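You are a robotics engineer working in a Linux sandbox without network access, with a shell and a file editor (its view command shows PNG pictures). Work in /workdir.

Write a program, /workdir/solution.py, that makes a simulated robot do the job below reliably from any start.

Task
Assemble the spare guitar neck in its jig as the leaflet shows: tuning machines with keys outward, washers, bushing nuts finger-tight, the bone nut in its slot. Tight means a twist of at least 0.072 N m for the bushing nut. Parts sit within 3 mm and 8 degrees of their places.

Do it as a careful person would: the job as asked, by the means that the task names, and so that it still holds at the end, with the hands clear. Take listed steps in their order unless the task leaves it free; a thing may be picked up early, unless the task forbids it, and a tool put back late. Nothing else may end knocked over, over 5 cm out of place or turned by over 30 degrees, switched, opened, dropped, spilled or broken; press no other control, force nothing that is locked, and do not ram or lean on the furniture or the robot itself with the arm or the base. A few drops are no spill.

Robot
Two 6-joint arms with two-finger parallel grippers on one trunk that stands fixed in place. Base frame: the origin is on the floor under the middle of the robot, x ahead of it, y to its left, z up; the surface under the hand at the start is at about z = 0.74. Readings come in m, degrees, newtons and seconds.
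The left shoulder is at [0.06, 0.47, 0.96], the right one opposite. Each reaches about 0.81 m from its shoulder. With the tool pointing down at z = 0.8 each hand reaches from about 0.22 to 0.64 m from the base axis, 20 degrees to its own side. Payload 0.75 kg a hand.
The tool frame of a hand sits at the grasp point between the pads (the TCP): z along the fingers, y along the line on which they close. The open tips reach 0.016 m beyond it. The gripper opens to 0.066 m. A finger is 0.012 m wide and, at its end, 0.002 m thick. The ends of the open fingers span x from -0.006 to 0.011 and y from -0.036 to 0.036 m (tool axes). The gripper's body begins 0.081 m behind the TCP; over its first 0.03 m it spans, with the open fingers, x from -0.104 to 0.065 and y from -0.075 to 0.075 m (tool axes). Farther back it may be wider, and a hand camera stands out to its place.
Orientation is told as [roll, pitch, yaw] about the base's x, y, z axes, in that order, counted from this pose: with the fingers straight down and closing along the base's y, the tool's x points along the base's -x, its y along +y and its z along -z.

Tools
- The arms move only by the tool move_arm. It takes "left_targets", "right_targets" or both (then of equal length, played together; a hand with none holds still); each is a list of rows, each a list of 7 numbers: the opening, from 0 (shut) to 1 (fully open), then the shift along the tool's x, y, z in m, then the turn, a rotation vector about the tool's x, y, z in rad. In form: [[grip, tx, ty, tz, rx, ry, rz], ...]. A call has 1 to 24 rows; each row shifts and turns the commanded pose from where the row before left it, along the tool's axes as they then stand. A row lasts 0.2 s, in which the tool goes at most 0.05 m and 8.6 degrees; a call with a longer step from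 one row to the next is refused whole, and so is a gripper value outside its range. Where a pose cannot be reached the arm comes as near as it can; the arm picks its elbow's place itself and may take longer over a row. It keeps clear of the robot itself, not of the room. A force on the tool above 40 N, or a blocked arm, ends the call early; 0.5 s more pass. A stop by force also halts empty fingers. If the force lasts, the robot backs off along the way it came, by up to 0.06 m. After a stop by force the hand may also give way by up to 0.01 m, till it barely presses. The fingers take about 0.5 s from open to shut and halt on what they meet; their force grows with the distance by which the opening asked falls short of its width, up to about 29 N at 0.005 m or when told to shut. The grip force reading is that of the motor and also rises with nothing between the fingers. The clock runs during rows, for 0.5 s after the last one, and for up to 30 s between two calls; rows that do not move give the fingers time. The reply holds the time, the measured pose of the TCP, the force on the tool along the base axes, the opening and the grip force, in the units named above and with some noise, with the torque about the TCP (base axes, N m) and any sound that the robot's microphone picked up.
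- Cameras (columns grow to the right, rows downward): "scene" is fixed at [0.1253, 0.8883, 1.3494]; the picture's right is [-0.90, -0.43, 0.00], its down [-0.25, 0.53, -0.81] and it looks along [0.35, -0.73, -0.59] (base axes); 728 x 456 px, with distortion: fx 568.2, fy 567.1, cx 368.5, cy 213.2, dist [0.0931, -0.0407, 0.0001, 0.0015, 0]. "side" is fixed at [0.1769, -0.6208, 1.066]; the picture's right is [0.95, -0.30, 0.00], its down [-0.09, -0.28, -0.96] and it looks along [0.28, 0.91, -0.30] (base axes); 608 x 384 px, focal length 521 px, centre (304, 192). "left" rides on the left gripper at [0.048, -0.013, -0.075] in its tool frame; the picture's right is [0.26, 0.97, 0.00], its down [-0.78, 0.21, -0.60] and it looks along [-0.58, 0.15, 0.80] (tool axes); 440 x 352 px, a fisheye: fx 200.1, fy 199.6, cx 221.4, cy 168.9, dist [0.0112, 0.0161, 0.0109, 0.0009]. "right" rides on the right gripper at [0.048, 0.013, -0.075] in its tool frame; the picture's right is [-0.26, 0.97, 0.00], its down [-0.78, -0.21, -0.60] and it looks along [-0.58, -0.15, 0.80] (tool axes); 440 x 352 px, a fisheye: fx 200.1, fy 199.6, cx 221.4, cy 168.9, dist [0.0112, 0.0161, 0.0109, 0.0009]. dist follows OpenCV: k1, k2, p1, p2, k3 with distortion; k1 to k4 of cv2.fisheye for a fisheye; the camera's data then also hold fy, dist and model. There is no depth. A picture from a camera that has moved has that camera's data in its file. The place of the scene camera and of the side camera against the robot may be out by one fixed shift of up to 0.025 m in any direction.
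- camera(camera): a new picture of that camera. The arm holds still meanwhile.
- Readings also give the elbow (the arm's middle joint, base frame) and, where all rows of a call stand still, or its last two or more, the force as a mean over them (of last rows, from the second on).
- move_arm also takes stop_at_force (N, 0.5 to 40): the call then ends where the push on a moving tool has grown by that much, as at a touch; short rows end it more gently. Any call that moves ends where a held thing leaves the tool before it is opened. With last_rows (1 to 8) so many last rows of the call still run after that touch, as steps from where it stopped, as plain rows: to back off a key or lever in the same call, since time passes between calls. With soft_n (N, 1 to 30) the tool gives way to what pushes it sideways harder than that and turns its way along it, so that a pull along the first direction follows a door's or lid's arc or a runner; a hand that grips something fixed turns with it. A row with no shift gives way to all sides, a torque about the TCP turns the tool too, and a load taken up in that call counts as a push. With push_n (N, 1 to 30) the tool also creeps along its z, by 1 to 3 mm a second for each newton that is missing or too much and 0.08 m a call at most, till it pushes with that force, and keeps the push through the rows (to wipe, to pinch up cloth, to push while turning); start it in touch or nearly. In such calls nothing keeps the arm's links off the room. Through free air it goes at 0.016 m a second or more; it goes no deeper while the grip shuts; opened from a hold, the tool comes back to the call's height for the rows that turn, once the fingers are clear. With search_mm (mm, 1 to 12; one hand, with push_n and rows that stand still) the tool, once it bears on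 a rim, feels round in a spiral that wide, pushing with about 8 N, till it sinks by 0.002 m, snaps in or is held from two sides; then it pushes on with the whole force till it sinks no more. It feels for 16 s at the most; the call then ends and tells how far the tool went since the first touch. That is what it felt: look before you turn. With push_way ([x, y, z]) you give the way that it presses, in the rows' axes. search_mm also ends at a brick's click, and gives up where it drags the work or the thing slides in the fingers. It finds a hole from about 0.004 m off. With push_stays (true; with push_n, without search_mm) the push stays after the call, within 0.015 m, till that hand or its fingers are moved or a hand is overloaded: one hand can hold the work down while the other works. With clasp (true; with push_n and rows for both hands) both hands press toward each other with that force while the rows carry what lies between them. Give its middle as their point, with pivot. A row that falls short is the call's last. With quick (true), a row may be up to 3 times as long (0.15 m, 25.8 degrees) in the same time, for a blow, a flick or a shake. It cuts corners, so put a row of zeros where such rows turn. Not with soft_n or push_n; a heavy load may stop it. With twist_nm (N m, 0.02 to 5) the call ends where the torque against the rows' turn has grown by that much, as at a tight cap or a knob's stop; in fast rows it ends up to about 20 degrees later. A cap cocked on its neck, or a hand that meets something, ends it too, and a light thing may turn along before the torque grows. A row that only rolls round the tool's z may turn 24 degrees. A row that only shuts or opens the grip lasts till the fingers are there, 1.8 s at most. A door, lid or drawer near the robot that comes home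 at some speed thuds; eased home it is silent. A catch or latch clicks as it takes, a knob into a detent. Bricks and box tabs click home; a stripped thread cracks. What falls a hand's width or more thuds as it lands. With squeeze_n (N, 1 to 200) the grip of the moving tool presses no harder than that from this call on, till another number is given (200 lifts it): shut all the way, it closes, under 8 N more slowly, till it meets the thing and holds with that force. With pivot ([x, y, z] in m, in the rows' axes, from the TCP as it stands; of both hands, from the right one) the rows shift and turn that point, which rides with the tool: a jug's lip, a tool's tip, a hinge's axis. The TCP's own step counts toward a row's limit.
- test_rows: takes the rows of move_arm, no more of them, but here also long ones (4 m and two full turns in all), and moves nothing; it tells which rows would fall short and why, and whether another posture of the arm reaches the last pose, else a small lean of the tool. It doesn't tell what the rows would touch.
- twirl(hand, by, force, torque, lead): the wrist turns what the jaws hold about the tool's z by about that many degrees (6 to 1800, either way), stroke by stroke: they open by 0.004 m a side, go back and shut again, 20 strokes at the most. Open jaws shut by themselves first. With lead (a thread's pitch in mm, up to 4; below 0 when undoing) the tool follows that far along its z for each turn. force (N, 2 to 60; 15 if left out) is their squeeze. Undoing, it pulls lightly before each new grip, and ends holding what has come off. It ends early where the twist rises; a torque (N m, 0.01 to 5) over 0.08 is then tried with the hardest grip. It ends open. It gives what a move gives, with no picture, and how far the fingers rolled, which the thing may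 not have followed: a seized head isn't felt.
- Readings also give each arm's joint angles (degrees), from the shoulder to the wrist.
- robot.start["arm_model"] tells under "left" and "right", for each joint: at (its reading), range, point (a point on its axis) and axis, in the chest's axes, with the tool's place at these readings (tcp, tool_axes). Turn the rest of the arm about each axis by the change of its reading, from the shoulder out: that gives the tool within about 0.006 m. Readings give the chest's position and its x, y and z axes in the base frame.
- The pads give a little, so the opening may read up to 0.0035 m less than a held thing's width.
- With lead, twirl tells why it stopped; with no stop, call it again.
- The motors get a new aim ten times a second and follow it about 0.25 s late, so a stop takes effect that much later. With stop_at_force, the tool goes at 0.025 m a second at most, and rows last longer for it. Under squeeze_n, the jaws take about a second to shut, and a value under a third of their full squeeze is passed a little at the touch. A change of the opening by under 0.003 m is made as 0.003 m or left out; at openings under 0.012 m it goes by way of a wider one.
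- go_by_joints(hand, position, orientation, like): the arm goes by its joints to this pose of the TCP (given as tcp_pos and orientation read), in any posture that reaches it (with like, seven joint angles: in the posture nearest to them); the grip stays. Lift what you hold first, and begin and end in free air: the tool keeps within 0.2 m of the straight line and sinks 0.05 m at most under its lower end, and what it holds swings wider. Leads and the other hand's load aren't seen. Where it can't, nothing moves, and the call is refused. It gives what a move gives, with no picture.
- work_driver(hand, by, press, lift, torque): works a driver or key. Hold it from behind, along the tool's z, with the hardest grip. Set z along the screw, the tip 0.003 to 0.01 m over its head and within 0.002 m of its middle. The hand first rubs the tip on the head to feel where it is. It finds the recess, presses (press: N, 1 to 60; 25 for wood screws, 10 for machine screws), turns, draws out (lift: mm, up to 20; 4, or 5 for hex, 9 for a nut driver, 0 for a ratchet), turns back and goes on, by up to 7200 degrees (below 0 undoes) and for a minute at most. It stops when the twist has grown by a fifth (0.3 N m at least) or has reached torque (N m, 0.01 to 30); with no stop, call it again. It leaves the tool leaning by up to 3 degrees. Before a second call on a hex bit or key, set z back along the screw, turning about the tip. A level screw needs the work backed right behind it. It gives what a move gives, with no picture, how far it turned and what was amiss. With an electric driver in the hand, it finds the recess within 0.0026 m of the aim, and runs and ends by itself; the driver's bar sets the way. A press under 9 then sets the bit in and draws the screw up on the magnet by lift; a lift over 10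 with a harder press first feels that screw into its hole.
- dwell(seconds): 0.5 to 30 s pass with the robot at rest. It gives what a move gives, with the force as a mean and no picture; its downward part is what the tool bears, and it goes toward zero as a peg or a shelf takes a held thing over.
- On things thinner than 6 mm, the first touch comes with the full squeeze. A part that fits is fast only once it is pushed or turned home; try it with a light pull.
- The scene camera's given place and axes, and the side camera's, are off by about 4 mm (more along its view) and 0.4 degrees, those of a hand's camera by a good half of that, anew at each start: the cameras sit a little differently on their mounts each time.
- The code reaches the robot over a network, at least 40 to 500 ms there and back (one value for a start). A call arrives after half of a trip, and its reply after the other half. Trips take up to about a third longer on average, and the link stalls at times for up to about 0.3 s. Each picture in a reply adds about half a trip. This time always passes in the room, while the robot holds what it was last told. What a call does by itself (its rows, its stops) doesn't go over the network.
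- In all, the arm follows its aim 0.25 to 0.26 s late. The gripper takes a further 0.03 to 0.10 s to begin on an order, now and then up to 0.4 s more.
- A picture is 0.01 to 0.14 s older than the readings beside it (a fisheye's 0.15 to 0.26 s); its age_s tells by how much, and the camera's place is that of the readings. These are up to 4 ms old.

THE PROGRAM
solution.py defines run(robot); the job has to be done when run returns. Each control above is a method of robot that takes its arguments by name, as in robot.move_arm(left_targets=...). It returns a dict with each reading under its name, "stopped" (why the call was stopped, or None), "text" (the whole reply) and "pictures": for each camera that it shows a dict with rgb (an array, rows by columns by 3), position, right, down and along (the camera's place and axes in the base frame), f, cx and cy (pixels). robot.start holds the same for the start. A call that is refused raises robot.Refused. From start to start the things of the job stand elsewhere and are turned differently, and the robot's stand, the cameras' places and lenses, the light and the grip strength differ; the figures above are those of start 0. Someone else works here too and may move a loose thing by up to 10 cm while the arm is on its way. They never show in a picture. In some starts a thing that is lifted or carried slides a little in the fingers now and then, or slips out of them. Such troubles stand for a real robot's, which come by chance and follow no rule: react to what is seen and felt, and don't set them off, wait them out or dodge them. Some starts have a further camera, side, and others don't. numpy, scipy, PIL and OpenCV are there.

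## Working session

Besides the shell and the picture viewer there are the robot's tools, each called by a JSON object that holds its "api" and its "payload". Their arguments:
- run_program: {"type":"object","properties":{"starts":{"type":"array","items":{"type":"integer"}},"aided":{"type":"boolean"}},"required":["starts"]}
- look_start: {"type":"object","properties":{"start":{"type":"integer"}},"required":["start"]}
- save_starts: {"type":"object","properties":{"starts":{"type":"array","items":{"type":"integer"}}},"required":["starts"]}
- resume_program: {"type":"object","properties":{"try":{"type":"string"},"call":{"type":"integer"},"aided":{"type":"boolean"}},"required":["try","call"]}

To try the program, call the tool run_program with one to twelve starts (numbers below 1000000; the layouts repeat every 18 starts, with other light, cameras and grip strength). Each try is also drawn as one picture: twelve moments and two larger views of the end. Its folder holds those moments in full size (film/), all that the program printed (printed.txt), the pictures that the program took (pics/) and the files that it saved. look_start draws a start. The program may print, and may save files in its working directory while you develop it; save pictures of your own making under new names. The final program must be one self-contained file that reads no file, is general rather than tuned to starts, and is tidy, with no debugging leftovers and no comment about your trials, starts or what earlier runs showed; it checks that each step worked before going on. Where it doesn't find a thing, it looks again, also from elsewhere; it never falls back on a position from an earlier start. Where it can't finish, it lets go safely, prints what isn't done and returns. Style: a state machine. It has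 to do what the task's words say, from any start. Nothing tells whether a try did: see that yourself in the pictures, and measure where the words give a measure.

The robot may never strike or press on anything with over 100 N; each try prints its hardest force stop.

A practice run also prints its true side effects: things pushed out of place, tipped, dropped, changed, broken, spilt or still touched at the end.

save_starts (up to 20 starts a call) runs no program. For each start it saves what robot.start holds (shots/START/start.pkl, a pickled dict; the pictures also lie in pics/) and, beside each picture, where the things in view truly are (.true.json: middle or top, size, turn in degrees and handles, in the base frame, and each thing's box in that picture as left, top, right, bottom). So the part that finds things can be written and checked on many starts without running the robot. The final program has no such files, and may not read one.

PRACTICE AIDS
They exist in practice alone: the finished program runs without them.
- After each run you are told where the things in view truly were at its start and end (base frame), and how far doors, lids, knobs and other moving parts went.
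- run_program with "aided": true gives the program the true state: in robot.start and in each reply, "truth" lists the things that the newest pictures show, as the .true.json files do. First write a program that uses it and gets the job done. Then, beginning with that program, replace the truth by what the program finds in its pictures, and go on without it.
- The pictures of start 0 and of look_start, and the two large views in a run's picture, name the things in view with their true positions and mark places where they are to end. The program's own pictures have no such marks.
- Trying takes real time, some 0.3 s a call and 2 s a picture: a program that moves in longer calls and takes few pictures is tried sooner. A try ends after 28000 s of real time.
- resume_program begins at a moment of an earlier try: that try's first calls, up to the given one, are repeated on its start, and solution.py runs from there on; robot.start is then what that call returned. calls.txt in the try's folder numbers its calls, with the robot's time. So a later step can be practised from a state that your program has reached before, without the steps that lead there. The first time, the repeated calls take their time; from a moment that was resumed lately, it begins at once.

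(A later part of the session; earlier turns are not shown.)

```bash
cd /workdir && cat src/f_shop.py
```

```text
# ---------------------------------------------------------------- the bench: what stands where, and what can be done

TABLE = (-400, 400, -400, 800)
BACK_LEAN, FORE_LEAN, BERTH = -36, 48, 12.0


class Bench:
    """Both arms and everything on the table."""

    def __init__(self, robot):
        self.jig, self.board, self.neck, self.rest = self.bodies = [make_jig(), make_board(), make_neck(), make_rest()]
        self.robot, self.calibration = robot, Calibration(robot.start, self.bodies)
        self.arms = [Arm(robot, side, self.calibration) for side in SIDES]
        self.left, self.right = self.arms
        self.located, self.parts, self.neck_seated = [], [], False
        self.table, self.oriented, self.lost, self.phantoms, self.failures, self.handy = None, [], [], [], [], []
        self.random, self.whim = np.random.default_rng(0), 0.0

    def look(self, arm):
        """A picture from an arm's camera, which also tells where that arm truly is."""
        picture = arm.picture()
        picture.fits = self.calibration.absorb_edges(picture, self.located)
        return picture

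    def take(self, arm):
        """Send the other arm out of this one's way."""
        for other in self.arms:
            home = self.calibration.base @ shift(300, -380 * SIDES[other.side], 930) @ pointing(20 * SIDES[other.side], 0)
            if other is not arm and norm(other.pose[:3, 3] - home[:3, 3]) > 40:
                other.travel(home)
        return arm

    def supports(self):
        """What a small part may lie on."""
        return [self.jig, self.board, self.rest] + [self.neck] * self.neck_seated

    def nearer_arm(self, point):
        return min(self.arms, key=lambda arm: norm(point - self.calibration.shoulder(arm.side)))

    def known(self, kind):
        return [part for part in self.parts if isinstance(part, kind)]

    def missing(self, kind):
        return kind.COUNT - len(self.known(kind))

    def loose(self, kind):
        return [part for part in self.known(kind) if part.post is None]

    def open_posts(self, kind):
        return [post for post in POSTS if all(part.post != post for part in self.known(kind))]

    def lose(self, part, in_vain=False):
        """Give up what was known of a part, but for the place near which it is to be sought.

        A place where a hand went in vain is less believed from now on.
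        """
        self.parts.remove(part)
        self.lost.append(part)
        self.phantoms += [part] * in_vain

    def mistrust(self, part):
        return sum(other.NAME == part.NAME and norm(other.centre[:2] - part.centre[:2]) < 8 for other in self.phantoms)

    def on_headstock(self, post, height=0.0, yaw=0.0):
        return upright(*carry(self.neck.pose, (*post, HEAD_THICKNESS + height)), yaw)

    def room(self, arm, pose, opening, spared, heights=(0, 10, 30)):
        """Clearance of a hand that comes down to a pose, from everything but the spared things."""
        points, needed = hand_points(arm.side, opening)
        points = np.concatenate([carry(pose, points) + height * Z for height in heights])
        needed, low = np.tile(needed, len(heights)), points[:, 2] < 75
        if not low.any():
            return 10.0
        obstacles = [thing for thing in self.bodies + self.parts if thing not in spared]
        return min(clearance(points[low], needed[low], obstacles, points[:, 2].min() + 0.5), (points[:, 2] - needed).min() + 3)

    def relief(self, spared, cell=3.0):
        """A function that tells the height of what stands near points; a part that is not found may stand anywhere."""
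        def cells(points):
            return np.clip((points[:, :2] - TABLE[::2]) / cell, 0, np.subtract(heights.shape[::-1], 1)).astype(np.int32)

        unknown = Machine if self.missing(Machine) else Nut
        heights = np.full(table_grid(TABLE, cell).shape[1::-1], unknown.HEIGHT, np.float32)
        solids = [carry(thing.pose, np.r_[prism.lower, prism.upper])
                  for thing in self.bodies + self.parts if thing is not spared for prism in thing.solids]
        for corners in sorted(solids, key=lambda corners: corners[:, 2].max()):
            cv2.fillConvexPoly(heights, cv2.convexHull(cells(corners)), float(max(corners[:, 2].max(), unknown.HEIGHT)))
        heights = cv2.dilate(heights, np.ones((9, 9)))
        return lambda points: heights.T[tuple(cells(points).T)]

    def widest(self, arm, part, pose):
        """The opening for fingers that come or go beside a part: a wide one is less apt to brush it."""
        openings = part.OPENING + np.array([8.0, 4.0]) * (not part.PRESS)
        return next((opening for opening in openings if self.room(arm, pose, opening, [part]) > 2), part.OPENING)

    def merit(self, arm, part, grasp, poses):
        """How well an arm can hold a part by a grasp in all these poses; below zero where it can't.

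        So that the same way is not tried over and over, a pose of the tool counts for less each time that it has failed,
        and after any trouble the bench's whim blurs the merits.
        """
        if not all(arm.reaches(pose @ grasp) for pose in poses):
            return -10.0
        room = min(self.room(arm, pose @ grasp, part.OPENING, [part]) for pose in poses)
        slack = LONGEST_REACH - max(arm.stretch(pose @ grasp) for pose in poses)
        roll = abs(self.calibration.joints(arm.side, poses[0] @ grasp, exact=False)[5])
        ease = min(slack, 10) / 10 + 1.5 * abs((poses[0] @ grasp)[2, 2]) ** 4 - 0.1 * roll
        failures = sum(np.abs((tool - poses[0] @ grasp) * [25, 25, 25, 1]).max() < 8 for tool in self.failures)
        return room if room < 0 else (min(room, 3.0) + ease) * 0.6 ** failures * (1 - self.whim * self.random.random())

    def best_turn(self, arm, part, grasp, pose):
        """Of the poses that are alike for a part, the best for a grasp, with its merit."""
        poses = [pose @ turn(Z, angle) for angle in part.turns(pose)]
        return max(((self.merit(arm, part, grasp, [pose]), pose) for pose in poses), key=lambda entry: entry[0])

    def ways(self, part, rate, grasps=None):
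        """Arms and grasps for a part, the best first, each with the merit that rate gives it."""
        grasps = part.grasps(part.pose) if grasps is None else grasps
        return best_first((rate(arm, grasp), arm, grasp) for arm in self.arms for grasp in grasps)

    def best_way(self, part, ways, pose):
        """Of these ways, the best that also works where the part has this pose."""
        best = (0.0, None, None)
        for merit, arm, grasp in ways:
            if merit > best[0]:
                best = max(best, (min(merit, self.best_turn(arm, part, grasp, pose)[0]), arm, grasp), key=lambda way: way[0])
        return best

    def foreseen(self):
        """The bench as it will be with the machines and the neck in the jig, but without the loose parts."""
        later, neck = copy.copy(self), copy.copy(self.neck)
        neck.pose = NECK_SEATED
        later.bodies = [neck if body is self.neck else body for body in self.bodies]
        later.parts = [Machine(pocket_pose(post)) for post in POSTS]
        return later

    def inside_table(self, points):
        """How far these points lie from the table's edge."""
        return (self.table.levels[2:] - points @ self.table.normals[2:].T).min(-1)

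    def free_room(self, part, pose):
        """Clearance of a part in a pose from everything else and from the table's edge."""
        corners, others = carry(pose, part.corners), [thing for thing in self.bodies + self.parts if thing is not part]
        return min(clearance(corners, 2.0, others), self.inside_table(corners).min() / 8)

    def spare_places(self, near):
        """Places on the bare table between the robot and the jig, the nearest to a point first."""
        places = table_grid((-294, -50, -220, 560), 12.0)[:, ::2].reshape(-1, 3)
        places = places[(surface(places, self.bodies) == 0) & (self.inside_table(places) > 15)]
        return places[np.argsort(norm(places[:, :2] - near[:2]))]

    def stopover(self, part, rate):
        """How to take a part and where to put it down, so that it can be taken on well: merit, arm, grasp, pose."""
        first_ways, last_ways = self.takings(part), self.ways(part, rate, part.grasps(np.eye(4)))
        between = np.mean([self.calibration.shoulder(side) for side in SIDES], 0) + 330 * X
        best = (0.0, None, None, None)
        for count, place in enumerate(self.spare_places(between) if first_ways and last_ways else []):
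            for yaw in range(0, 360 // len(part.TURNS), 15):
                pose = upright(*place, yaw)
                room = self.free_room(part, pose)
                if room > best[0]:
                    onward = self.best_way(part, last_ways, pose)[0]
                    if onward > best[0]:
                        merit, arm, grasp = self.best_way(part, first_ways, pose)
                        best = max(best, (min(merit, onward, room), arm, grasp, pose), key=lambda way: way[0])
            if best[0] > 0 and best[0] > min(3.5, first_ways[0][0], last_ways[0][0]) - count / 40:
                break
        merit, arm, grasp, pose = best
        return merit, arm, grasp, self.best_turn(arm, part, grasp, pose)[1] if merit else None

    def resting_poses(self, arm, part, grasp, lean):
        """Roomy poses on the table in which an arm can set a part down with its tool at a lean, the nearest first."""
        later = self.foreseen()
        for place in self.spare_places(part.centre):
            roomy = min(clearance(place + np.c_[circle(14), np.full(12, height)], 0, later.bodies + later.parts)
                        for height in (2, 25)) > 9 and self.inside_table(place) > 35
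            for yaw in sorted(range(-180, 180, 15), key=abs) * bool(roomy):
                tool = pointing(arm.bearing(place) + yaw, lean)
                pose = tool @ inverse(grasp)
                lowest = np.r_[carry(pose, part.corners), carry(tool, TIP_CORNERS)][:, 2].min()
                pose = shift(*(place - carry(pose, part.CENTRE))[:2], -lowest) @ pose
                if (arm.reaches(shift(z=SAFE_HEIGHT) @ pose @ grasp) and self.free_room(part, pose) > 4.5
                        and all(gap(type(part)(pose), seat) > BERTH + 6 for seat in later.parts)
                        and self.merit(arm, part, grasp, [pose]) > 3.5 * (1 - self.whim)):
                    yield pose

    def pinches(self, part, pose, side, leans):
        """Ways to pinch a part that lies astray, with the tool facing where the part's axis points, or turned aside."""
        inverted = tilt_of(pose) > 160
        yaws = heading(pose) + np.array(part.TURNS) if inverted else [np.degrees(np.arctan2(pose[1, 2], pose[0, 2]))]
        ways = []
        for yaw, lean in itertools.product(np.add(yaws, side), leans):
            point = carry(pose, part.HANDLE) + 2.5 * pointing(yaw, lean)[:3, 2]
            point[2] = max(point[2], surface(point, self.supports()) + 0.4 + tip_rise(lean))
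            grasp = inverse(pose) @ grip_at(point, yaw, lean)
            ways += [(self.merit(arm, part, grasp, [pose, shift(z=40) @ pose]), arm, grasp) for arm in self.arms]
        return best_first(ways)

    def tippings(self, part, pose):
        """Ways to tip a part by nearly a quarter turn: it is taken with the hand leaning back and set down with it
        leaning forward, or the other way round. Each gives the arm, the grasp and the lean at the end."""
        for less in range(0, part.TIPPING_SLACK + 1, 8):
            for side, first, last in ((0, BACK_LEAN + less, FORE_LEAN), (180, FORE_LEAN - less, BACK_LEAN)):
                yield from ((arm, grasp, last) for _, arm, grasp in self.pinches(part, pose, side, [first])[:3])

    def takings(self, part, makeshifts=True):
        """All ways to take a part as it lies, the best first."""
        if astray(part.pose):
            return best_first(way for side in (0, 180) for way in self.pinches(part, part.pose, side, range(-32, 45, 4)))
        ways = self.ways(part, lambda arm, grasp: self.best_turn(arm, part, grasp, part.pose)[0])
        if makeshifts and max((way[0] for way in ways), default=0) < 4:
            ways += self.ways(part, lambda arm, grasp: 0.8 * self.best_turn(arm, part, grasp, part.pose)[0], part.MAKESHIFTS)
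        return best_first(ways)

    def rearrangement(self, part):
        """A move that leaves a part lying better, if there is one: arm, grasp and the pose in which to set it down.

        One that lies astray is tipped. Any other, or one that can't be tipped where it lies, is taken to a roomy place.
        """
        moves = [(arm, grasp, lean_of(part.pose @ grasp)) for _, arm, grasp in self.takings(part)[:4]]
        for arm, grasp, lean in itertools.chain(self.tippings(part, part.pose) if astray(part.pose) else [], moves):
            for pose in self.resting_poses(arm, part, grasp, lean):
                then = part.settled(pose)
                if not astray(then) or all(any(self.tippings(part, nudge(then, [0, 0, 0, 0, 0, yaw]))) for yaw in (-0.15, 0.15)):
                    return arm, grasp, pose
        return None

    def neighbours(self, parts):
        return [other for other in self.parts if other.post is None and other not in parts
                and any(gap(other, part) < 25 for part in parts)]

    def in_the_way(self):
        """Loose parts that crowd an empty pocket, and those that can hardly be taken once the machines and the neck are in."""
        later, seats = self.foreseen(), [Machine(pocket_pose(post)) for post in self.open_posts(Machine)[:1]]
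        for part in self.parts:
            if part.post is None and any(gap(part, seat) < BERTH for seat in seats):
                yield part
        for part in self.loose(Nut) + self.loose(Washer):
            then = 3 if part in self.handy else max((way[0] for way in later.takings(part, False)), default=0)
            if then >= 3:
                self.handy.append(part)
            elif max((way[0] for way in self.takings(part)), default=0) > then + 0.5:
                yield part

    def choose(self, parts, posts, rate):
        """The next move for parts of one kind, if any: part, post, arm, grasp and, if it goes in two stages, a stopover.

        The parts are shared out among the posts so that as many as possible go straight there.
        """
        rates = [remembered(functools.partial(rate, post)) for post in posts]
        plans = []
        for part in parts:
            taking = remembered(lambda arm, grasp: self.best_turn(arm, part, grasp, part.pose)[0])
            plans.append([(self.ways(part, lambda arm, grasp: giving(arm, grasp) > 0 and min(
                giving(arm, grasp), taking(arm, grasp))) + [(0.0, None, None)])[0] for giving in rates])
        merits = np.array([[plan[0] for plan in row] for row in plans])
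        pairs = sorted(zip(*linear_sum_assignment(-np.sqrt(merits))), key=lambda pair: pair[1])
        for row, column in pairs:
            if merits[row, column] > 2.5:
                return parts[row], posts[column], *plans[row][column][1:], None
        row, column = np.unravel_index(merits.argmax(), merits.shape)
        best = (merits[row, column], parts[row], posts[column], *plans[row][column][1:], None)
        for row in sorted(range(len(parts)), key=lambda row: -parts[row].pose[1, 3]):
            column = dict(pairs).get(row, 0)
            merit, *move = self.stopover(parts[row], rates[column])
            best = max(best, (0.7 * merit, parts[row], posts[column], *move), key=lambda plan: plan[0])
            if best[0] > 2:
                break
        return best[1:] if best[0] > 0 else None


def best_first(ways):
    return sorted((way for way in ways if way[0] > 0), key=lambda way: -way[0])


def gap(first, second):
    """About how far two things lie apart, up to 30 mm."""
    return 20 + min(clearance(carry(one.pose, one.corners), 20, [other]) for one, other in ((first, second), (second, first)))


def remembered(rate):
    """The same rating of an arm and a grasp, worked out only once for each."""
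    known = {}

    def recall(arm, grasp):
        key = arm.side, grasp.tobytes()
        if key not in known:
            known[key] = rate(arm, grasp)
        return known[key]

    return recall
```

```bash
cd /workdir && cat src/g_skills.py
```

```text
# ---------------------------------------------------------------- handling parts

def sight(pictures, part, spread):
    """Correct a part's pose from pictures of it; tells whether they show it there."""
    pose, part.score = fit_outline(pictures, part.outline, part.pose, spread, part.level_axes())
    debug('sight', part.NAME, (step_between(part.pose, pose) * [1, 1, 1, 57, 57, 57]).round(1), round(part.score, 2))
    if part.score > 0.7 * part.SURE:
        part.pose = pose
    return part.score > 0.7 * part.SURE


def inspect(bench, arm, part):
    """Look at a part from close by, as it may have been moved or misjudged. Tells whether it lies about as expected."""
    pictures, expected = [bench.look(arm)], part.pose
    seen = sight(pictures, part, 2 * part.doubt())
    if not seen or isinstance(part, Nut):
        places = table_grid((-6, 6.1, -6, 6.1), 1.0).reshape(-1, 3) + part.centre
        places[:, 2] = surface(places, bench.supports())
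        rivals = [rival for rival in recognise(bench, pictures, type(part), places, True) if rival.score > 0.9 * part.SURE]
        debug('rivals', [(round(100 * rival.score), round(tilt_of(rival.pose))) for rival in rivals])
        best = max(rivals, key=lambda rival: rival.score, default=None)
        if best is not None and best.score > part.score + (0.1 if lying(part.pose) else 0.2):
            part.pose = best.pose
        elif not seen:
            bench.lose(part, True)
            raise Trouble(f'a {part.NAME} is not where it was')
    step = step_between(expected, part.pose)
    return norm(step[:3]) < 4 and np.degrees(norm(step[3:])) < 14


def centred(held):
    """A part's pose in the hand once the pads have drawn it to their middle and squared its faces along y."""
    facing = np.sign(held[1, 1]) * (abs(held[1, 1]) > 0.93)
    return nudge(held, np.r_[0, -held[1, 3], 0, np.cross(facing * held[:3, 1], Y)])


def in_hand(bench, arm):
    """Look how a part lies in the hand, where it may have slid or swivelled between the pads; tells whether it's seen.

    One picture can't tell a slide along the line of sight, so none is sought.
    """
    picture, part, held = bench.look(arm), arm.load, arm.held
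    if not arm.holds():
        raise Trouble(f'the fingers have lost a {part.NAME}')
    pinch = carry(held, carry(inverse(held), TIP - 2 * Z) * Z)
    ray = pinch - bench.calibration.mount(arm.side)[:3, 3]
    axes = inverse(held) @ shift(*pinch) @ turn(Y, np.degrees(np.arctan2(ray[0], ray[2])))
    pose, score = fit_outline([picture], part.OUTLINE, arm.load_pose, (1, 0.15, 0, 0, 0, 0), axes)
    swivelled, its_score = fit_outline([picture], part.OUTLINE, arm.load_pose, (1.5, 0.15, 0, 0, part.SWIVEL, 0), axes, count=800)
    angle = np.degrees(norm(step_between(pose, swivelled)[3:]))
    if angle > 4 and its_score > score + 0.12 + angle / 150:
        pose, score = swivelled, its_score
    debug('in hand', (step_between(np.eye(4), inverse(arm.load_pose) @ pose) * [1, 1, 1, 57, 57, 57]).round(1), round(score * 100), round(its_score * 100))
    if score > 0.2:
        part.pose, arm.held = pose, inverse(arm.pose) @ pose
    return score > 0.2


def check_hand(bench, arm):
    if not in_hand(bench, arm):
        raise Trouble(f'a {arm.load.NAME} does not lie well in the hand')


def pick(bench, arm, part, grasp):
    """Take a part and lift it. Tells whether it did; it doesn't if the part proves to lie otherwise."""
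    if not astray(part.pose):
        part.pose = bench.best_turn(arm, part, grasp, part.pose)[1]
    opening = bench.widest(arm, part, part.pose @ grasp)
    bench.take(arm).travel(shift(z=40) @ part.pose @ grasp, opening)
    if not inspect(bench, arm, part):
        return False
    arm.slide(arm.standoff(part.pose @ grasp))
    sight([bench.look(arm)], part, part.doubt())
    bench.failures.append(part.pose @ grasp)
    miss = arm.land(part.pose @ grasp, part.AIM, press=part.PRESS)
    debug('landed', miss)
    if norm(miss[:2]) > 3 or miss[2] > 2.5:
        bench.lose(part)
        raise Trouble(f'the fingers do not get down round a {part.NAME}')
    if part.PRESS:
        arm.stay()
    arm.set_opening(0)
    debug('picked', (inverse(arm.pose) @ part.pose)[:3, 3] - inverse(grasp)[:3, 3], arm.opening)
    if isinstance(part, Nut) and arm.reads(Nut.STEM_GRIP):
        part.pose = part.pose @ shift(z=Nut.HEIGHT) @ turn(Y, 180)
        arm.set_opening(opening)
        return False
    if not arm.reads(part.grip(grasp)):
        arm.set_opening(opening)
        bench.lose(part, True)
        raise Trouble(f'the fingers have missed a {part.NAME}')
    arm.seize(part, centred(inverse(arm.pose) @ part.pose))
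    arm.slide(shift(z=15) @ arm.pose)
    in_hand(bench, arm)
    bench.failures.pop()
    return True


def convey(bench, arm, goal, pace=16.0):
    """Carry a part gently to a pose, no higher than what stands in the way asks, so that a fall does little harm."""
    relief, poses = bench.relief(arm.load), arm.sweep(arm.pose, goal, pace)
    bulks = [arm.bulk(pose) for pose in poses]
    heights = np.array([pose[2, 3] + (relief(bulk) - bulk[:, 2]).max() for pose, bulk in zip(poses, bulks)]) + 9 + arm.load.DROOP
    heights[[0, -1]] = np.maximum(heights[[0, -1]], [arm.pose[2, 3], goal[2, 3]])
    apart = np.abs(np.subtract.outer(range(len(poses)), range(len(poses))))
    arm.pass_through(poses, (heights - 0.6 * pace * np.maximum(apart - 1, 0)).max(1), goal, None, pace)


def release(bench, arm):
    """Let go without a jerk and draw the hand up."""
    part, arm.load = arm.load, None
    arm.set_opening(bench.widest(arm, part, arm.pose))
    arm.slide(shift(z=30) @ arm.pose)


def put_down(bench, arm, pose, look=True):
    """Set the part that an arm holds down on the bare table."""
    part = arm.load
    convey(bench, arm, arm.standoff(pose @ inverse(arm.held)))
    planned = pose @ inverse(arm.held)
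    if look:
        in_hand(bench, arm)
    tool = max((pose @ inverse(arm.held), planned), key=arm.reaches)
    lowest = np.r_[carry(tool @ arm.held, part.corners), carry(tool, TIP_CORNERS)][:, 2].min()
    miss = arm.land(shift(z=-lowest) @ tool, 2.0, press=2.0, tries=1 + look)
    debug('put down', arm.load_pose[:3, 3], round(tilt_of(arm.load_pose)), miss)
    part.pose = part.settled(arm.load_pose)
    release(bench, arm)


def set_aside(bench, arm):
    """Empty a hand after a trouble: put down the part that it holds, or take note that it's gone.

    A machine that has slid through the fingers mostly hangs by its post, turned any way.
    """
    part, known = arm.load, arm.holds()
    if part.post is not None:
        return release(bench, arm)
    if not known and isinstance(part, Machine) and arm.reads(Machine.POST_GRIP):
        arm.seize(part, arm.held @ shift(z=carry(inverse(arm.held), TIP)[2] - 29))
        part.corners = np.r_[part.corners, np.c_[circle(30), np.zeros(12)]]
    part.pose, grasp = arm.load_pose, inverse(arm.held)
    leans = sorted(range(-32, 45, 4), key=lambda lean: abs(lean - lean_of(part.settled(part.pose) @ grasp))) * arm.holds()
    pose = next((pose for lean in leans for pose in bench.resting_poses(arm, part, grasp, lean)), None)
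    if pose is None:
        release(bench, arm)
    else:
        put_down(bench, arm, pose, known)
    if pose is None or not known:
        bench.lose(part)


def rearrange(bench, parts):
    """Move the first of these parts that can be moved to where it lies better; tells whether there was one."""
    for part in parts:
        move = bench.rearrangement(part) if part.moves < 6 else None
        if move is not None:
            arm, grasp, pose = move
            debug('fetch', 'aside', part.NAME, part.pose[:3, 3], round(tilt_of(part.pose)), arm.side, round(lean_of(part.pose @ grasp)), pose[:2, 3].round(), round(lean_of(pose @ grasp)))
            part.moves += 1
            if pick(bench, arm, part, grasp):
                put_down(bench, arm, pose)
            return True
    return False


def fetch(bench, kind, posts, rate):
    """Get a part of this kind into a hand that can take it to one of the posts; returns the arm and the post."""
    for _ in range(12):
        parts = bench.loose(kind)
        if not parts:
            raise Missing(f'no loose {kind.NAME} is in sight')
        ready = [part for part in parts if not astray(part.pose)]
        plan = ready and bench.choose(ready, posts, rate)
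        if plan:
            part, post, arm, grasp, stopover = plan
            debug('fetch', kind.NAME, part.pose[:3, 3], round(tilt_of(part.pose)), post, arm.side, round(lean_of(part.pose @ grasp)), None if stopover is None else stopover[:2, 3].round())
            if pick(bench, arm, part, grasp):
                if stopover is None:
                    return arm, post
                put_down(bench, arm, stopover)
        elif not rearrange(bench, parts + bench.neighbours(parts)):
            break
    for part in bench.loose(kind):
        bench.lose(part, True)
    raise Trouble(f'no {kind.NAME} can be brought to its place')


# ---------------------------------------------------------------- tuning machines

def cornered(arm, seat, tilt, inset, height):
    """A machine tipped onto the corner away from its key and toward the arm, so far in from the pocket's corner."""
    side = np.sign((arm.calibration.shoulder(arm.side) - seat[:3, 3]) @ seat[:3, 1])
    corner = np.array([-9.6, 9.6 * side, 0])
    return (seat @ shift(*corner) @ shift(inset, -side * inset, height) @ turn(Y, -tilt) @ turn(X, -side * tilt)
            @ shift(*-corner))


def seat_machine(bench, arm, seat):
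    """Dip one corner into the pocket, slide it against both walls and stand the machine up there."""
    def tool(*stage):
        return cornered(arm, seat, *stage) @ inverse(arm.held)

    convey(bench, arm, shift(z=16) @ seat @ inverse(arm.held))
    for inset in (3, 5, 4, 6):
        check_hand(bench, arm)
        if bench.room(arm, tool(0, 0, 0), round(arm.opening), [arm.load]) < -2:
            raise Trouble('a tuning machine has swivelled in the hand')
        arm.approach(tool(7, inset, 0))
        arm.glide(tool(7, inset, 0), free=False)
        arm.work([tool(7, -3.5, -1), tool(4, -3.5, -2), tool(0, -3.5, -5), tool(0, 0, -6)], pace=3)
        off = inverse(seat) @ arm.load_pose
        debug('seat', off[:3, 3], round(tilt_of(off), 1), round(heading(off), 1))
        if norm(off[:2, 3]) < 3.2 and off[2, 3] < 2.1:
            arm.stay()
            arm.load.pose = seat
            return release(bench, arm)
        arm.work([shift(z=8) @ arm.pose])
        arm.slide(shift(z=16) @ seat @ inverse(arm.held))
    raise Trouble('a tuning machine does not go into its pocket')


def stands_in_pocket(pictures, machine):
    """Look whether a machine stands flat in its pocket; if it doesn't, it keeps the pose in which it is seen."""
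    seat = machine.pose = pocket_pose(machine.post)
    seen = sight(pictures, machine, (0.8, 0.8, 0.8, 3, 3, 2))
    off = inverse(seat) @ machine.pose
    debug('machine', machine.post, off[:3, 3], round(tilt_of(off), 1), round(heading(off), 1))
    machine.done = seen and off[2, 3] < 1.6 and norm(carry(off, (0, 0, 35))[:2]) < 3.2
    machine.pose = seat if machine.done else machine.pose
    return machine.done


def check_machines(bench):
    """Look from several sides whether the machines in the jig stand flat; any other counts as loose again."""
    pictures = look_over(bench, [np.array([x, y, 20.0]) for x in (-25, 25) for y in (-25, 25)], distance=170)
    amiss = [machine for machine in bench.known(Machine) if machine.post and not stands_in_pocket(pictures, machine)]
    for machine in amiss:
        machine.post = None
        if machine.score < 0.7 * machine.SURE:
            bench.lose(machine)
    if amiss:
        raise Trouble('a tuning machine does not stand flat in its pocket')


def fit_machine(bench, post):
    seat, model = pocket_pose(post), Machine(np.eye(4))
    arm, _ = fetch(bench, Machine, [post],
                   lambda _, arm, grasp: bench.merit(arm, model, grasp, [seat, cornered(arm, seat, 7, 2.5, 2)]))
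    machine = arm.load
    seat_machine(bench, arm, seat)
    machine.post = post
    if not stands_in_pocket([bench.look(arm)], machine):
        check_machines(bench)
```

```bash
cd /workdir && cat src/h_neck.py src/i_fasten.py src/j_bone.py
```

```text
# ---------------------------------------------------------------- the neck

NECK_MASS, NECK_BALANCE, HEEL = 0.45, 262.0, np.array([0.0, 535.0, 0.0])
COLLAR_HEIGHT, CARRYING_HEIGHT = 4.2, 73.0


def sight_neck(bench, spread):
    """Correct the neck's pose from the left hand's picture and the right one's from two sides.

    If the neck is in the left hand, that also tells how it lies there.
    """
    arm, neck = bench.left, bench.neck
    if arm.load is neck and not arm.holds():
        raise Trouble('the fingers have lost the neck')
    expected = arm.load_pose if arm.load is neck else neck.pose
    sides, aside = [bench.right.gazing(np.array([5.0, 5.0, 50.0]), 195, yaw, 42) for yaw in (0, 75)], expected[0, 3] > 60
    for widening in (1, 3):
        neck.pose = expected
        bench.calibration.loosen(neck, widening * np.array(spread))
        fits = [bench.look(arm).fits.get(neck, (0, 1))]
        for pose in sorted(sides, key=lambda pose: norm(pose[:3, 3] - bench.right.pose[:3, 3])):
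            if norm(pose[:3, 3] - bench.right.pose[:3, 3]) > 10:
                bench.right.travel(pose, FULL_OPENING)
            fits.append(bench.look(bench.right).fits.get(neck, (0, 1)))
        debug('neck', step_between(NECK_SEATED, neck.pose)[:3], np.degrees(step_between(NECK_SEATED, neck.pose)[3:]), np.ravel(fits))
        if sum(fitting > max(15, 0.4 * due) for fitting, due in fits) >= 2 - aside:
            arm.held = inverse(arm.pose) @ neck.pose
            return
    neck.pose = expected
    if arm.load is not neck:
        bench.located.remove(neck)
    raise Trouble('the neck is not where it should be')


def neck_heights(neck):
    """How far the last pair of holes and the heel lie above their places."""
    return carry(neck.pose, [(0, 40, 0), HEEL])[:, 2] - NECK_SEATED[2, 3]


def on_posts(neck):
    return norm(neck.pose[:2, 3]) < 4 and abs(heading(neck.pose)) < 2 and neck_heights(neck)[0] < 18


def resting_pose(bench):
    return shift(z=REST_TOP) @ bench.rest.pose


def grasp_neck(bench):
    """Take the neck where it balances, with the right hand's camera over the pockets."""
    arm, neck = bench.left, bench.neck
    for spare, lean in itertools.product((6, 3, 0), range(12, 43, 2)):
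        grasp = grip_at((0, NECK_BALANCE, 1 + tip_rise(lean)), -90, lean)
        if all(arm.reaches(shift(spare, -spare) @ pose @ grasp) for pose in (neck.pose, NECK_SEATED, resting_pose(bench))):
            break
    else:
        raise Trouble('the neck is out of reach')
    bench.take(arm).travel(shift(z=45) @ neck.pose @ grasp, FULL_OPENING)
    sight_neck(bench, (3, 3, 1, 0.3, 0.3, 0.5))
    arm.land(neck.pose @ grasp, 1.5)
    arm.set_opening(0)
    if not arm.reads((38, 50)):
        raise Trouble('the fingers have missed the neck')
    arm.seize(neck, inverse(arm.pose) @ neck.pose)
    arm.bear(NECK_MASS)


def move_neck(bench, pose, pace, spread):
    bench.left.slide(pose @ inverse(bench.left.held), pace=pace)
    sight_neck(bench, spread)


def neck_aim(height, pitch):
    return shift(z=height) @ NECK_SEATED @ turn(X, pitch)


def thread_neck(bench):
    """Bring the neck over the jig and lower it, headstock first, till the posts stand through their holes."""
    neck, start = bench.neck, bench.neck.pose
    for pose in (shift(z=12) @ start, shift(z=CARRYING_HEIGHT - start[2, 3]) @ start):
        move_neck(bench, pose, 12, (2, 2, 2, 1.5, 1.5, 0.5))
    for attempt in range(8):
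        move_neck(bench, neck_aim(44, 1.5), 12, (2, 2, 2, 1.5, 1.5, 0.5))
        move_neck(bench, neck_aim(36, 1.5), 4, (1, 1, 1, 0.3, 0.3, 0.3))
        if norm(neck.pose[:2, 3]) < 1.6 + 0.1 * attempt:
            move_neck(bench, neck_aim(20, 1.5), 4, (1, 1, 3, 0.6, 0.3, 0.3))
            if neck_heights(neck)[0] < 28:
                move_neck(bench, neck_aim(9, 1.5), 4, (1, 1, 3, 0.6, 0.3, 0.3))
                if on_posts(neck):
                    return
    raise Trouble('the headstock does not go over the posts')


def jiggle(arm, goal, beat):
    """Go to a pose while the first and the last joint, which leave the height alone, sweep the headstock about."""
    first, last = arm.aimed, arm.calibration.joints(arm.side, goal)
    steps = np.arange(1, 24)
    path = first + (last - first) * np.minimum(steps / 12, 1)[:, None]
    path[:-1, 0] += np.radians(0.16) * np.sin(2 * np.pi * (steps[:-1] + beat) / 17)
    path[:-1, 5] += np.radians(0.46) * np.sin(2 * np.pi * (steps[:-1] + beat) / 6)
    arm.follow(list(path), free=False)


def seat_neck(bench):
    """With the heel in the air and the headstock resting lightly, work the holes over the machines' collars."""
    arm, neck = bench.left, bench.neck
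    for attempt in range(5):
        nose = neck.pose[2, 3] - NECK_SEATED[2, 3] - 6
        jiggle(arm, neck_aim(nose, np.degrees((7 - nose) / NECK_BALANCE)) @ inverse(arm.held), 23 * attempt)
        sight_neck(bench, (1, 1, 3, 1, 0.3, 0.3))
        if neck_heights(neck)[0] < COLLAR_HEIGHT - 1.5:
            return


def lay_neck(bench):
    """Let go of the neck: in the jig if the posts stand through it, else back on its rest."""
    arm, neck = bench.left, bench.neck
    if not arm.holds():
        bench.located.remove(neck)
    elif on_posts(neck):
        arm.work([neck_aim(-2, 0.7) @ inverse(arm.held), neck_aim(-3, 0.2) @ inverse(arm.held)], pace=2)
    else:
        for pose in (arm.load_pose, resting_pose(bench)):
            arm.slide(shift(z=max(CARRYING_HEIGHT + 4 - pose[2, 3], 0)) @ pose @ inverse(arm.held), pace=12)
        arm.work([shift(z=-3) @ resting_pose(bench) @ inverse(arm.held)], pace=4)
    neck.pose, arm.load = arm.load_pose, None
    arm.bear(0.0)
    arm.work([arm.pose])
    arm.set_opening(FULL_OPENING)
    arm.slide(shift(z=45) @ arm.pose)


def fit_neck(bench):
    """Seat the neck on the machines. One that lies neither there nor on its rest is only put back on the rest."""
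    neck = bench.neck
    rests = norm(step_between(neck.pose, resting_pose(bench)) * [1, 1, 1, 300, 100, 300]) < 20
    if rests:
        check_machines(bench)
    grasp_neck(bench)
    if rests:
        thread_neck(bench)
    if on_posts(neck):
        seat_neck(bench)
    lay_neck(bench)
    sight_neck(bench, (1, 1, 3, 0.6, 0.5, 0.3))
    look_over(bench, [np.array([x, y, 40.0]) for x, y in ((20, 400), (-60, 450), (30, 530), (-50, 130))], distance=170)
    debug('neck heights', neck_heights(neck))
    if not on_posts(neck) or neck_heights(neck).max() > 2.2:
        raise Trouble('the neck is not down in the jig')
    bench.neck_seated = True


# ---------------------------------------------------------------- washers and bushing nuts

POST_HEIGHT = 17.5
THREAD_START, NUT_HOME = -0.8, Washer.THICKNESS - Nut.STEM
FIRST_RESISTANCE = 0.09
AIMS = [(-0.8, 0.6), (-0.8, 1.3), (-1.6, 0.8), (-0.6, 0), (0.3, 0.8), (-1.8, -0.4), (-0.6, -1), (-0.6, 2.2), (-2.6, 1.4),
        (1.2, 1.6), (0.8, -0.8), (-2.8, 0), (1.8, 0.4), (-0.8, -2)]
STROKE = np.linspace(30, -30, 9)


def leans_at_post(bench, arm, post):
    """The least and the most that a tool can lean while it puts something on a post."""
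    leans = [lean for lean in range(0, 46, 2) if all(
        arm.reaches(bench.on_headstock(post, height, arm.bearing(post)) @ shift(6) @ corner_grip(0, 1, lean))
        for height in (0, POST_HEIGHT + 18))]
    return (min(leans), max(leans)) if leans else (180, 180)


def post_rating(bench, posts, most_tilt):
    """Rates a grasp of a ring by how far the ring would have to tilt, and the tool to lean, at a post."""
    leans = {(arm, post): leans_at_post(bench, arm, post) for arm in bench.arms for post in posts}

    def rate(post, arm, grasp):
        lean = np.clip(lean_of(grasp), *leans[arm, post])
        return 6 - 6 * ((lean - lean_of(grasp)) / most_tilt) ** 2 - (lean / 20) ** 2

    return rate


def over_post(bench, arm, post):
    """Bring a held ring down till a post's top stands in it, aiming round about if it lands on that top."""
    top = bench.on_headstock(post, POST_HEIGHT, arm.bearing(post))
    least, most = leans_at_post(bench, arm, post)

    def tool(x, y, z):
        lean = np.clip(lean_of(inverse(arm.held)), least - 2 * isinstance(arm.load, Nut), most + 4)
        return top @ shift(x, y, z) @ pointing(0, lean) @ shift(*-arm.held[:3, 3])

    convey(bench, arm, arm.standoff(tool(0, 0, -6), point=arm.held[:3, 3]))
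    for x, y in AIMS:
        check_hand(bench, arm)
        entered = tool(x, y, -6)
        if arm.stretch(entered) > LONGEST_REACH + 4:
            break
        arm.approach(entered, arm.held[:3, 3])
        hover = inverse(top) @ arm.load_pose
        arm.glide(entered, free=False)
        debug('over', (x, y), hover[:3, 3], (inverse(top) @ arm.load_pose)[:3, 3])
        if (inverse(top) @ arm.load_pose)[2, 3] < -3.5:
            return
        arm.glide(arm.standoff(entered, point=arm.held[:3, 3]))
    raise Trouble(f'a {arm.load.NAME} does not go over its post')


def check_washer(bench, pictures, washer, post):
    """Look whether a washer lies round its post. The bare hole looks a little like one."""
    pose, score = fit_outline(pictures, Washer.OUTLINE, bench.on_headstock(post), (1, 1, 0.5, 0, 0, 0))
    debug('washer', post, (pose - bench.on_headstock(post))[:3, 3], round(100 * score))
    washer.pose = bench.on_headstock(post)
    if score > 0.74 and norm((pose - washer.pose)[:3, 3]) < 3:
        washer.post, washer.done = post, True
    return washer.done


def fit_washer(bench, posts):
    """Put a washer on one of the posts."""
    arm, post = fetch(bench, Washer, posts, post_rating(bench, posts, 32))
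    washer = arm.load
    over_post(bench, arm, post)
    lowest = np.r_[carry(arm.load_pose, washer.corners), carry(arm.pose, TIP_CORNERS)][:, 2].min()
    arm.sink(shift(*bench.on_headstock(post)[:3, 3] - [*arm.load_pose[:2, 3], lowest]) @ arm.pose)
    release(bench, arm)
    if not (check_washer(bench, [bench.look(arm)], washer, post)
            or check_washer(bench, look_over(bench, [bench.on_headstock(post)[:3, 3]], distance=150), washer, post)):
        bench.lose(washer)
        raise Trouble('a washer has missed its post')


def start_nut(bench, posts):
    """Set a nut on one of the posts and start its thread."""
    arm, post = fetch(bench, Nut, posts, post_rating(bench, posts, 1))
    over_post(bench, arm, post)
    foot = upright(*arm.load_pose[:2, 3], bench.on_headstock(post)[2, 3], heading(arm.load_pose))
    nut = arm.load
    nut.pose, nut.post = bench.on_headstock(post, THREAD_START, heading(foot)), post

    def tool(height, yaw=0.0):
        return foot @ upright(0, 0, height, yaw) @ inverse(arm.held)

    arm.sink(tool(-3))
    debug('sunk', (inverse(foot) @ arm.load_pose)[:3, 3])
    swing = [yaw for yaw in STROKE if arm.reaches(shift(z=3) @ tool(0, yaw))]
    for attempt in range(4):
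        arm.work([tool(-5 - 2 * attempt, yaw) for yaw in [yaw for yaw in swing[::-1] if yaw > 0 or attempt] + swing[1:]], pace=40)
        debug('swing', len(swing), round((inverse(foot) @ arm.load_pose)[2, 3], 1))
        if (inverse(foot) @ arm.load_pose)[2, 3] < THREAD_START + 1.2:
            break
    arm.stay()
    nut.pose = bench.on_headstock(post, THREAD_START, heading(arm.load_pose))
    release(bench, arm)


def nut_height(bench, arm, nut):
    """Look how far above the headstock the end of a nut's stem stands."""
    post = nut.post
    expected = bench.on_headstock(post, (THREAD_START + NUT_HOME) / 2, heading(nut.pose))
    nut.pose, score = fit_outline([bench.look(arm)], Nut.ON_POST, expected, (0.3, 0.3, 2, 0, 0, 20))
    height = (inverse(bench.on_headstock(post)) @ nut.pose)[2, 3]
    debug('height', height, round(wrap(heading(nut.pose) - heading(arm.pose), 60)), round(100 * score))
    return height


def twist_nut(arm, poses, flats, stepwise):
    """Grip a nut and turn it along the poses, stepwise once it resists.

    Returns the poses passed and whether the nut has forced the shut fingers apart. That takes their whole strength,
    about 0.1 N m, and so tells that it is tight.
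    """
    done = 0
    if stepwise:
        arm.set_opening(0)
    else:
        try:
            arm.work(poses[1:], 0, pace=40, lead=1, twist_nm=FIRST_RESISTANCE)
            return poses, False
        except Stopped:
            done = np.argmin([abs(wrap(heading(arm.pose) - heading(pose))) for pose in poses])
    while done + 1 < len(poses):
        done += 1
        arm.work([poses[done]], pace=40)
        if flats + 0.4 < arm.opening < flats + 2:
            return poses[:done + 1], True
    return poses, False


def tighten_nut(bench, nut):
    """Run a nut down by sixths of a turn, with the leaning hand swinging about its axis, till it is tight."""
    def stroke(arm, lean):
        return [bench.on_headstock(nut.post, Washer.THICKNESS + 1.2, arm.bearing(nut.post) + yaw) @ corner_grip(0, 1.2, lean)
                for yaw in STROKE]

    leans = {arm: arm.least_lean(lambda lean: [shift(z=14) @ pose for pose in stroke(arm, lean)]) for arm in bench.arms}
    arm = min(bench.arms, key=leans.get)
    poses = stroke(arm, leans[arm])
    bench.take(arm).travel(arm.standoff(shift(z=1.5) @ poses[0]), nut.OPENING + 4)
    heights = [nut_height(bench, arm, nut)]
    debug('tighten', nut.post, arm.side, leans[arm])
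    arm.land(shift(z=1.5) @ poses[0], 2.0)
    arm.set_opening(0)
    if arm.opening < nut.GRIP[0] - 1:
        nut.post = None
        bench.lose(nut)
        raise Trouble('a bushing nut has missed its post')
    bias, widths, forced = np.zeros(3), [nut.WIDTH], 0
    for count in range(1, 73):
        passed, tight = twist_nut(arm, [shift(*-bias) @ pose for pose in poses], np.median(widths),
                                  forced or heights[-1] < NUT_HOME + 0.3 and count > 34)
        forced = forced + 1 if tight else 0
        widths.append(arm.opening)
        arm.work(passed[::-1], nut.OPENING, pace=40, lead=1)
        miss = carry(arm.pose, TIP) - carry(poses[0], TIP)
        bias = np.clip(bias + 0.4 * miss, -3, 3)
        debug('stroke', count, widths[-1], len(passed), forced, miss)
        if count % 6 == 0 or forced == 2:
            arm.anchor(arm.command)
            heights.append(nut_height(bench, arm, nut))
            if forced == 2 or len(heights) > 3 and heights[-1] > max(heights[-4] - 0.7, NUT_HOME + 2):
                break
    arm.slide(shift(z=30) @ arm.pose)
    if forced < 2 or heights[-1] > NUT_HOME + 2:
        raise Trouble('a bushing nut does not run down its thread')
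    nut.done = True


# ---------------------------------------------------------------- the bone nut

LIP = LIP_TOP - SLOT_FLOOR


def slot_pose(bench):
    return bench.neck.pose @ shift(0, np.mean(SLOT), SLOT_FLOOR)


def seat_bone(bench, arm):
    """Set the bone nut on the slot's lip, slide it against the fretboard's end and work it down there."""
    def tool(x, y, z, yaw=0.0):
        return slot_pose(bench) @ upright(x, y, z, yaw) @ inverse(arm.held)

    def offset():
        return (inverse(slot_pose(bench)) @ arm.load_pose)[:3, 3]

    back = -3.5
    convey(bench, arm, arm.standoff(tool(0, back, LIP)))
    for attempt in range(5):
        check_hand(bench, arm)
        arm.land(tool(0, back, LIP), 1.0, press=1.5)
        debug('bone landed', offset())
        if offset()[2] > LIP + 1.4:
            back -= 1.2
        else:
            arm.work([tool(0, 4 + attempt, LIP - 2)], pace=1.5)
            debug('bone pushed', offset())
            wiggle = [tool(-1.5, 3, -3, yaw * (1 + attempt / 2)) for yaw in (0, 1.2, -1.2, 0.8, -0.8, 0)]
            arm.work(wiggle + [tool(-1.5, 0, -5)], pace=3)
            debug('bone down', offset())
            if offset()[2] < LIP - 1.5 and abs(offset()[1]) < 3.2:
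                break
        arm.slide(arm.standoff(tool(0, back, LIP)))
    else:
        raise Trouble('the bone nut does not go into its slot')
    aim = np.array([-1.5, offset()[1], -1.0])
    for _ in range(8):
        if abs(offset()[0]) < 0.8:
            break
        aim[0] -= 0.7 * np.clip(offset()[0], -1.5, 1.5)
        arm.work([tool(*aim)], pace=1.0)
        debug('bone centred', offset())
    arm.stay()
    arm.load.pose = slot_pose(bench) @ shift(offset()[0])
    release(bench, arm)


def fit_bone(bench):
    model = Bone(np.eye(4))
    arm, _ = fetch(bench, Bone, [None], lambda _, arm, grasp: bench.merit(
        arm, model, grasp, [slot_pose(bench) @ shift(0, y, z) for y, z in ((-5, LIP), (5, 0))]))
    bone = arm.load
    seat_bone(bench, arm)
    pictures = [bench.look(arm)] + look_over(bench, [slot_pose(bench)[:3, 3]], 50, 130)
    if not sight(pictures, bone, (1, 1, 1, 3, 1, 1)):
        bench.lose(bone)
        raise Trouble('the bone nut has missed its slot')
    off = inverse(slot_pose(bench)) @ bone.pose
    debug('bone', off[:3, 3], tilt_of(off), heading(off))
    if norm(off[:3, 3]) > 2.2 or tilt_of(off) > 7:
        raise Trouble('the bone nut is not down in its slot')
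    bone.done = True
```

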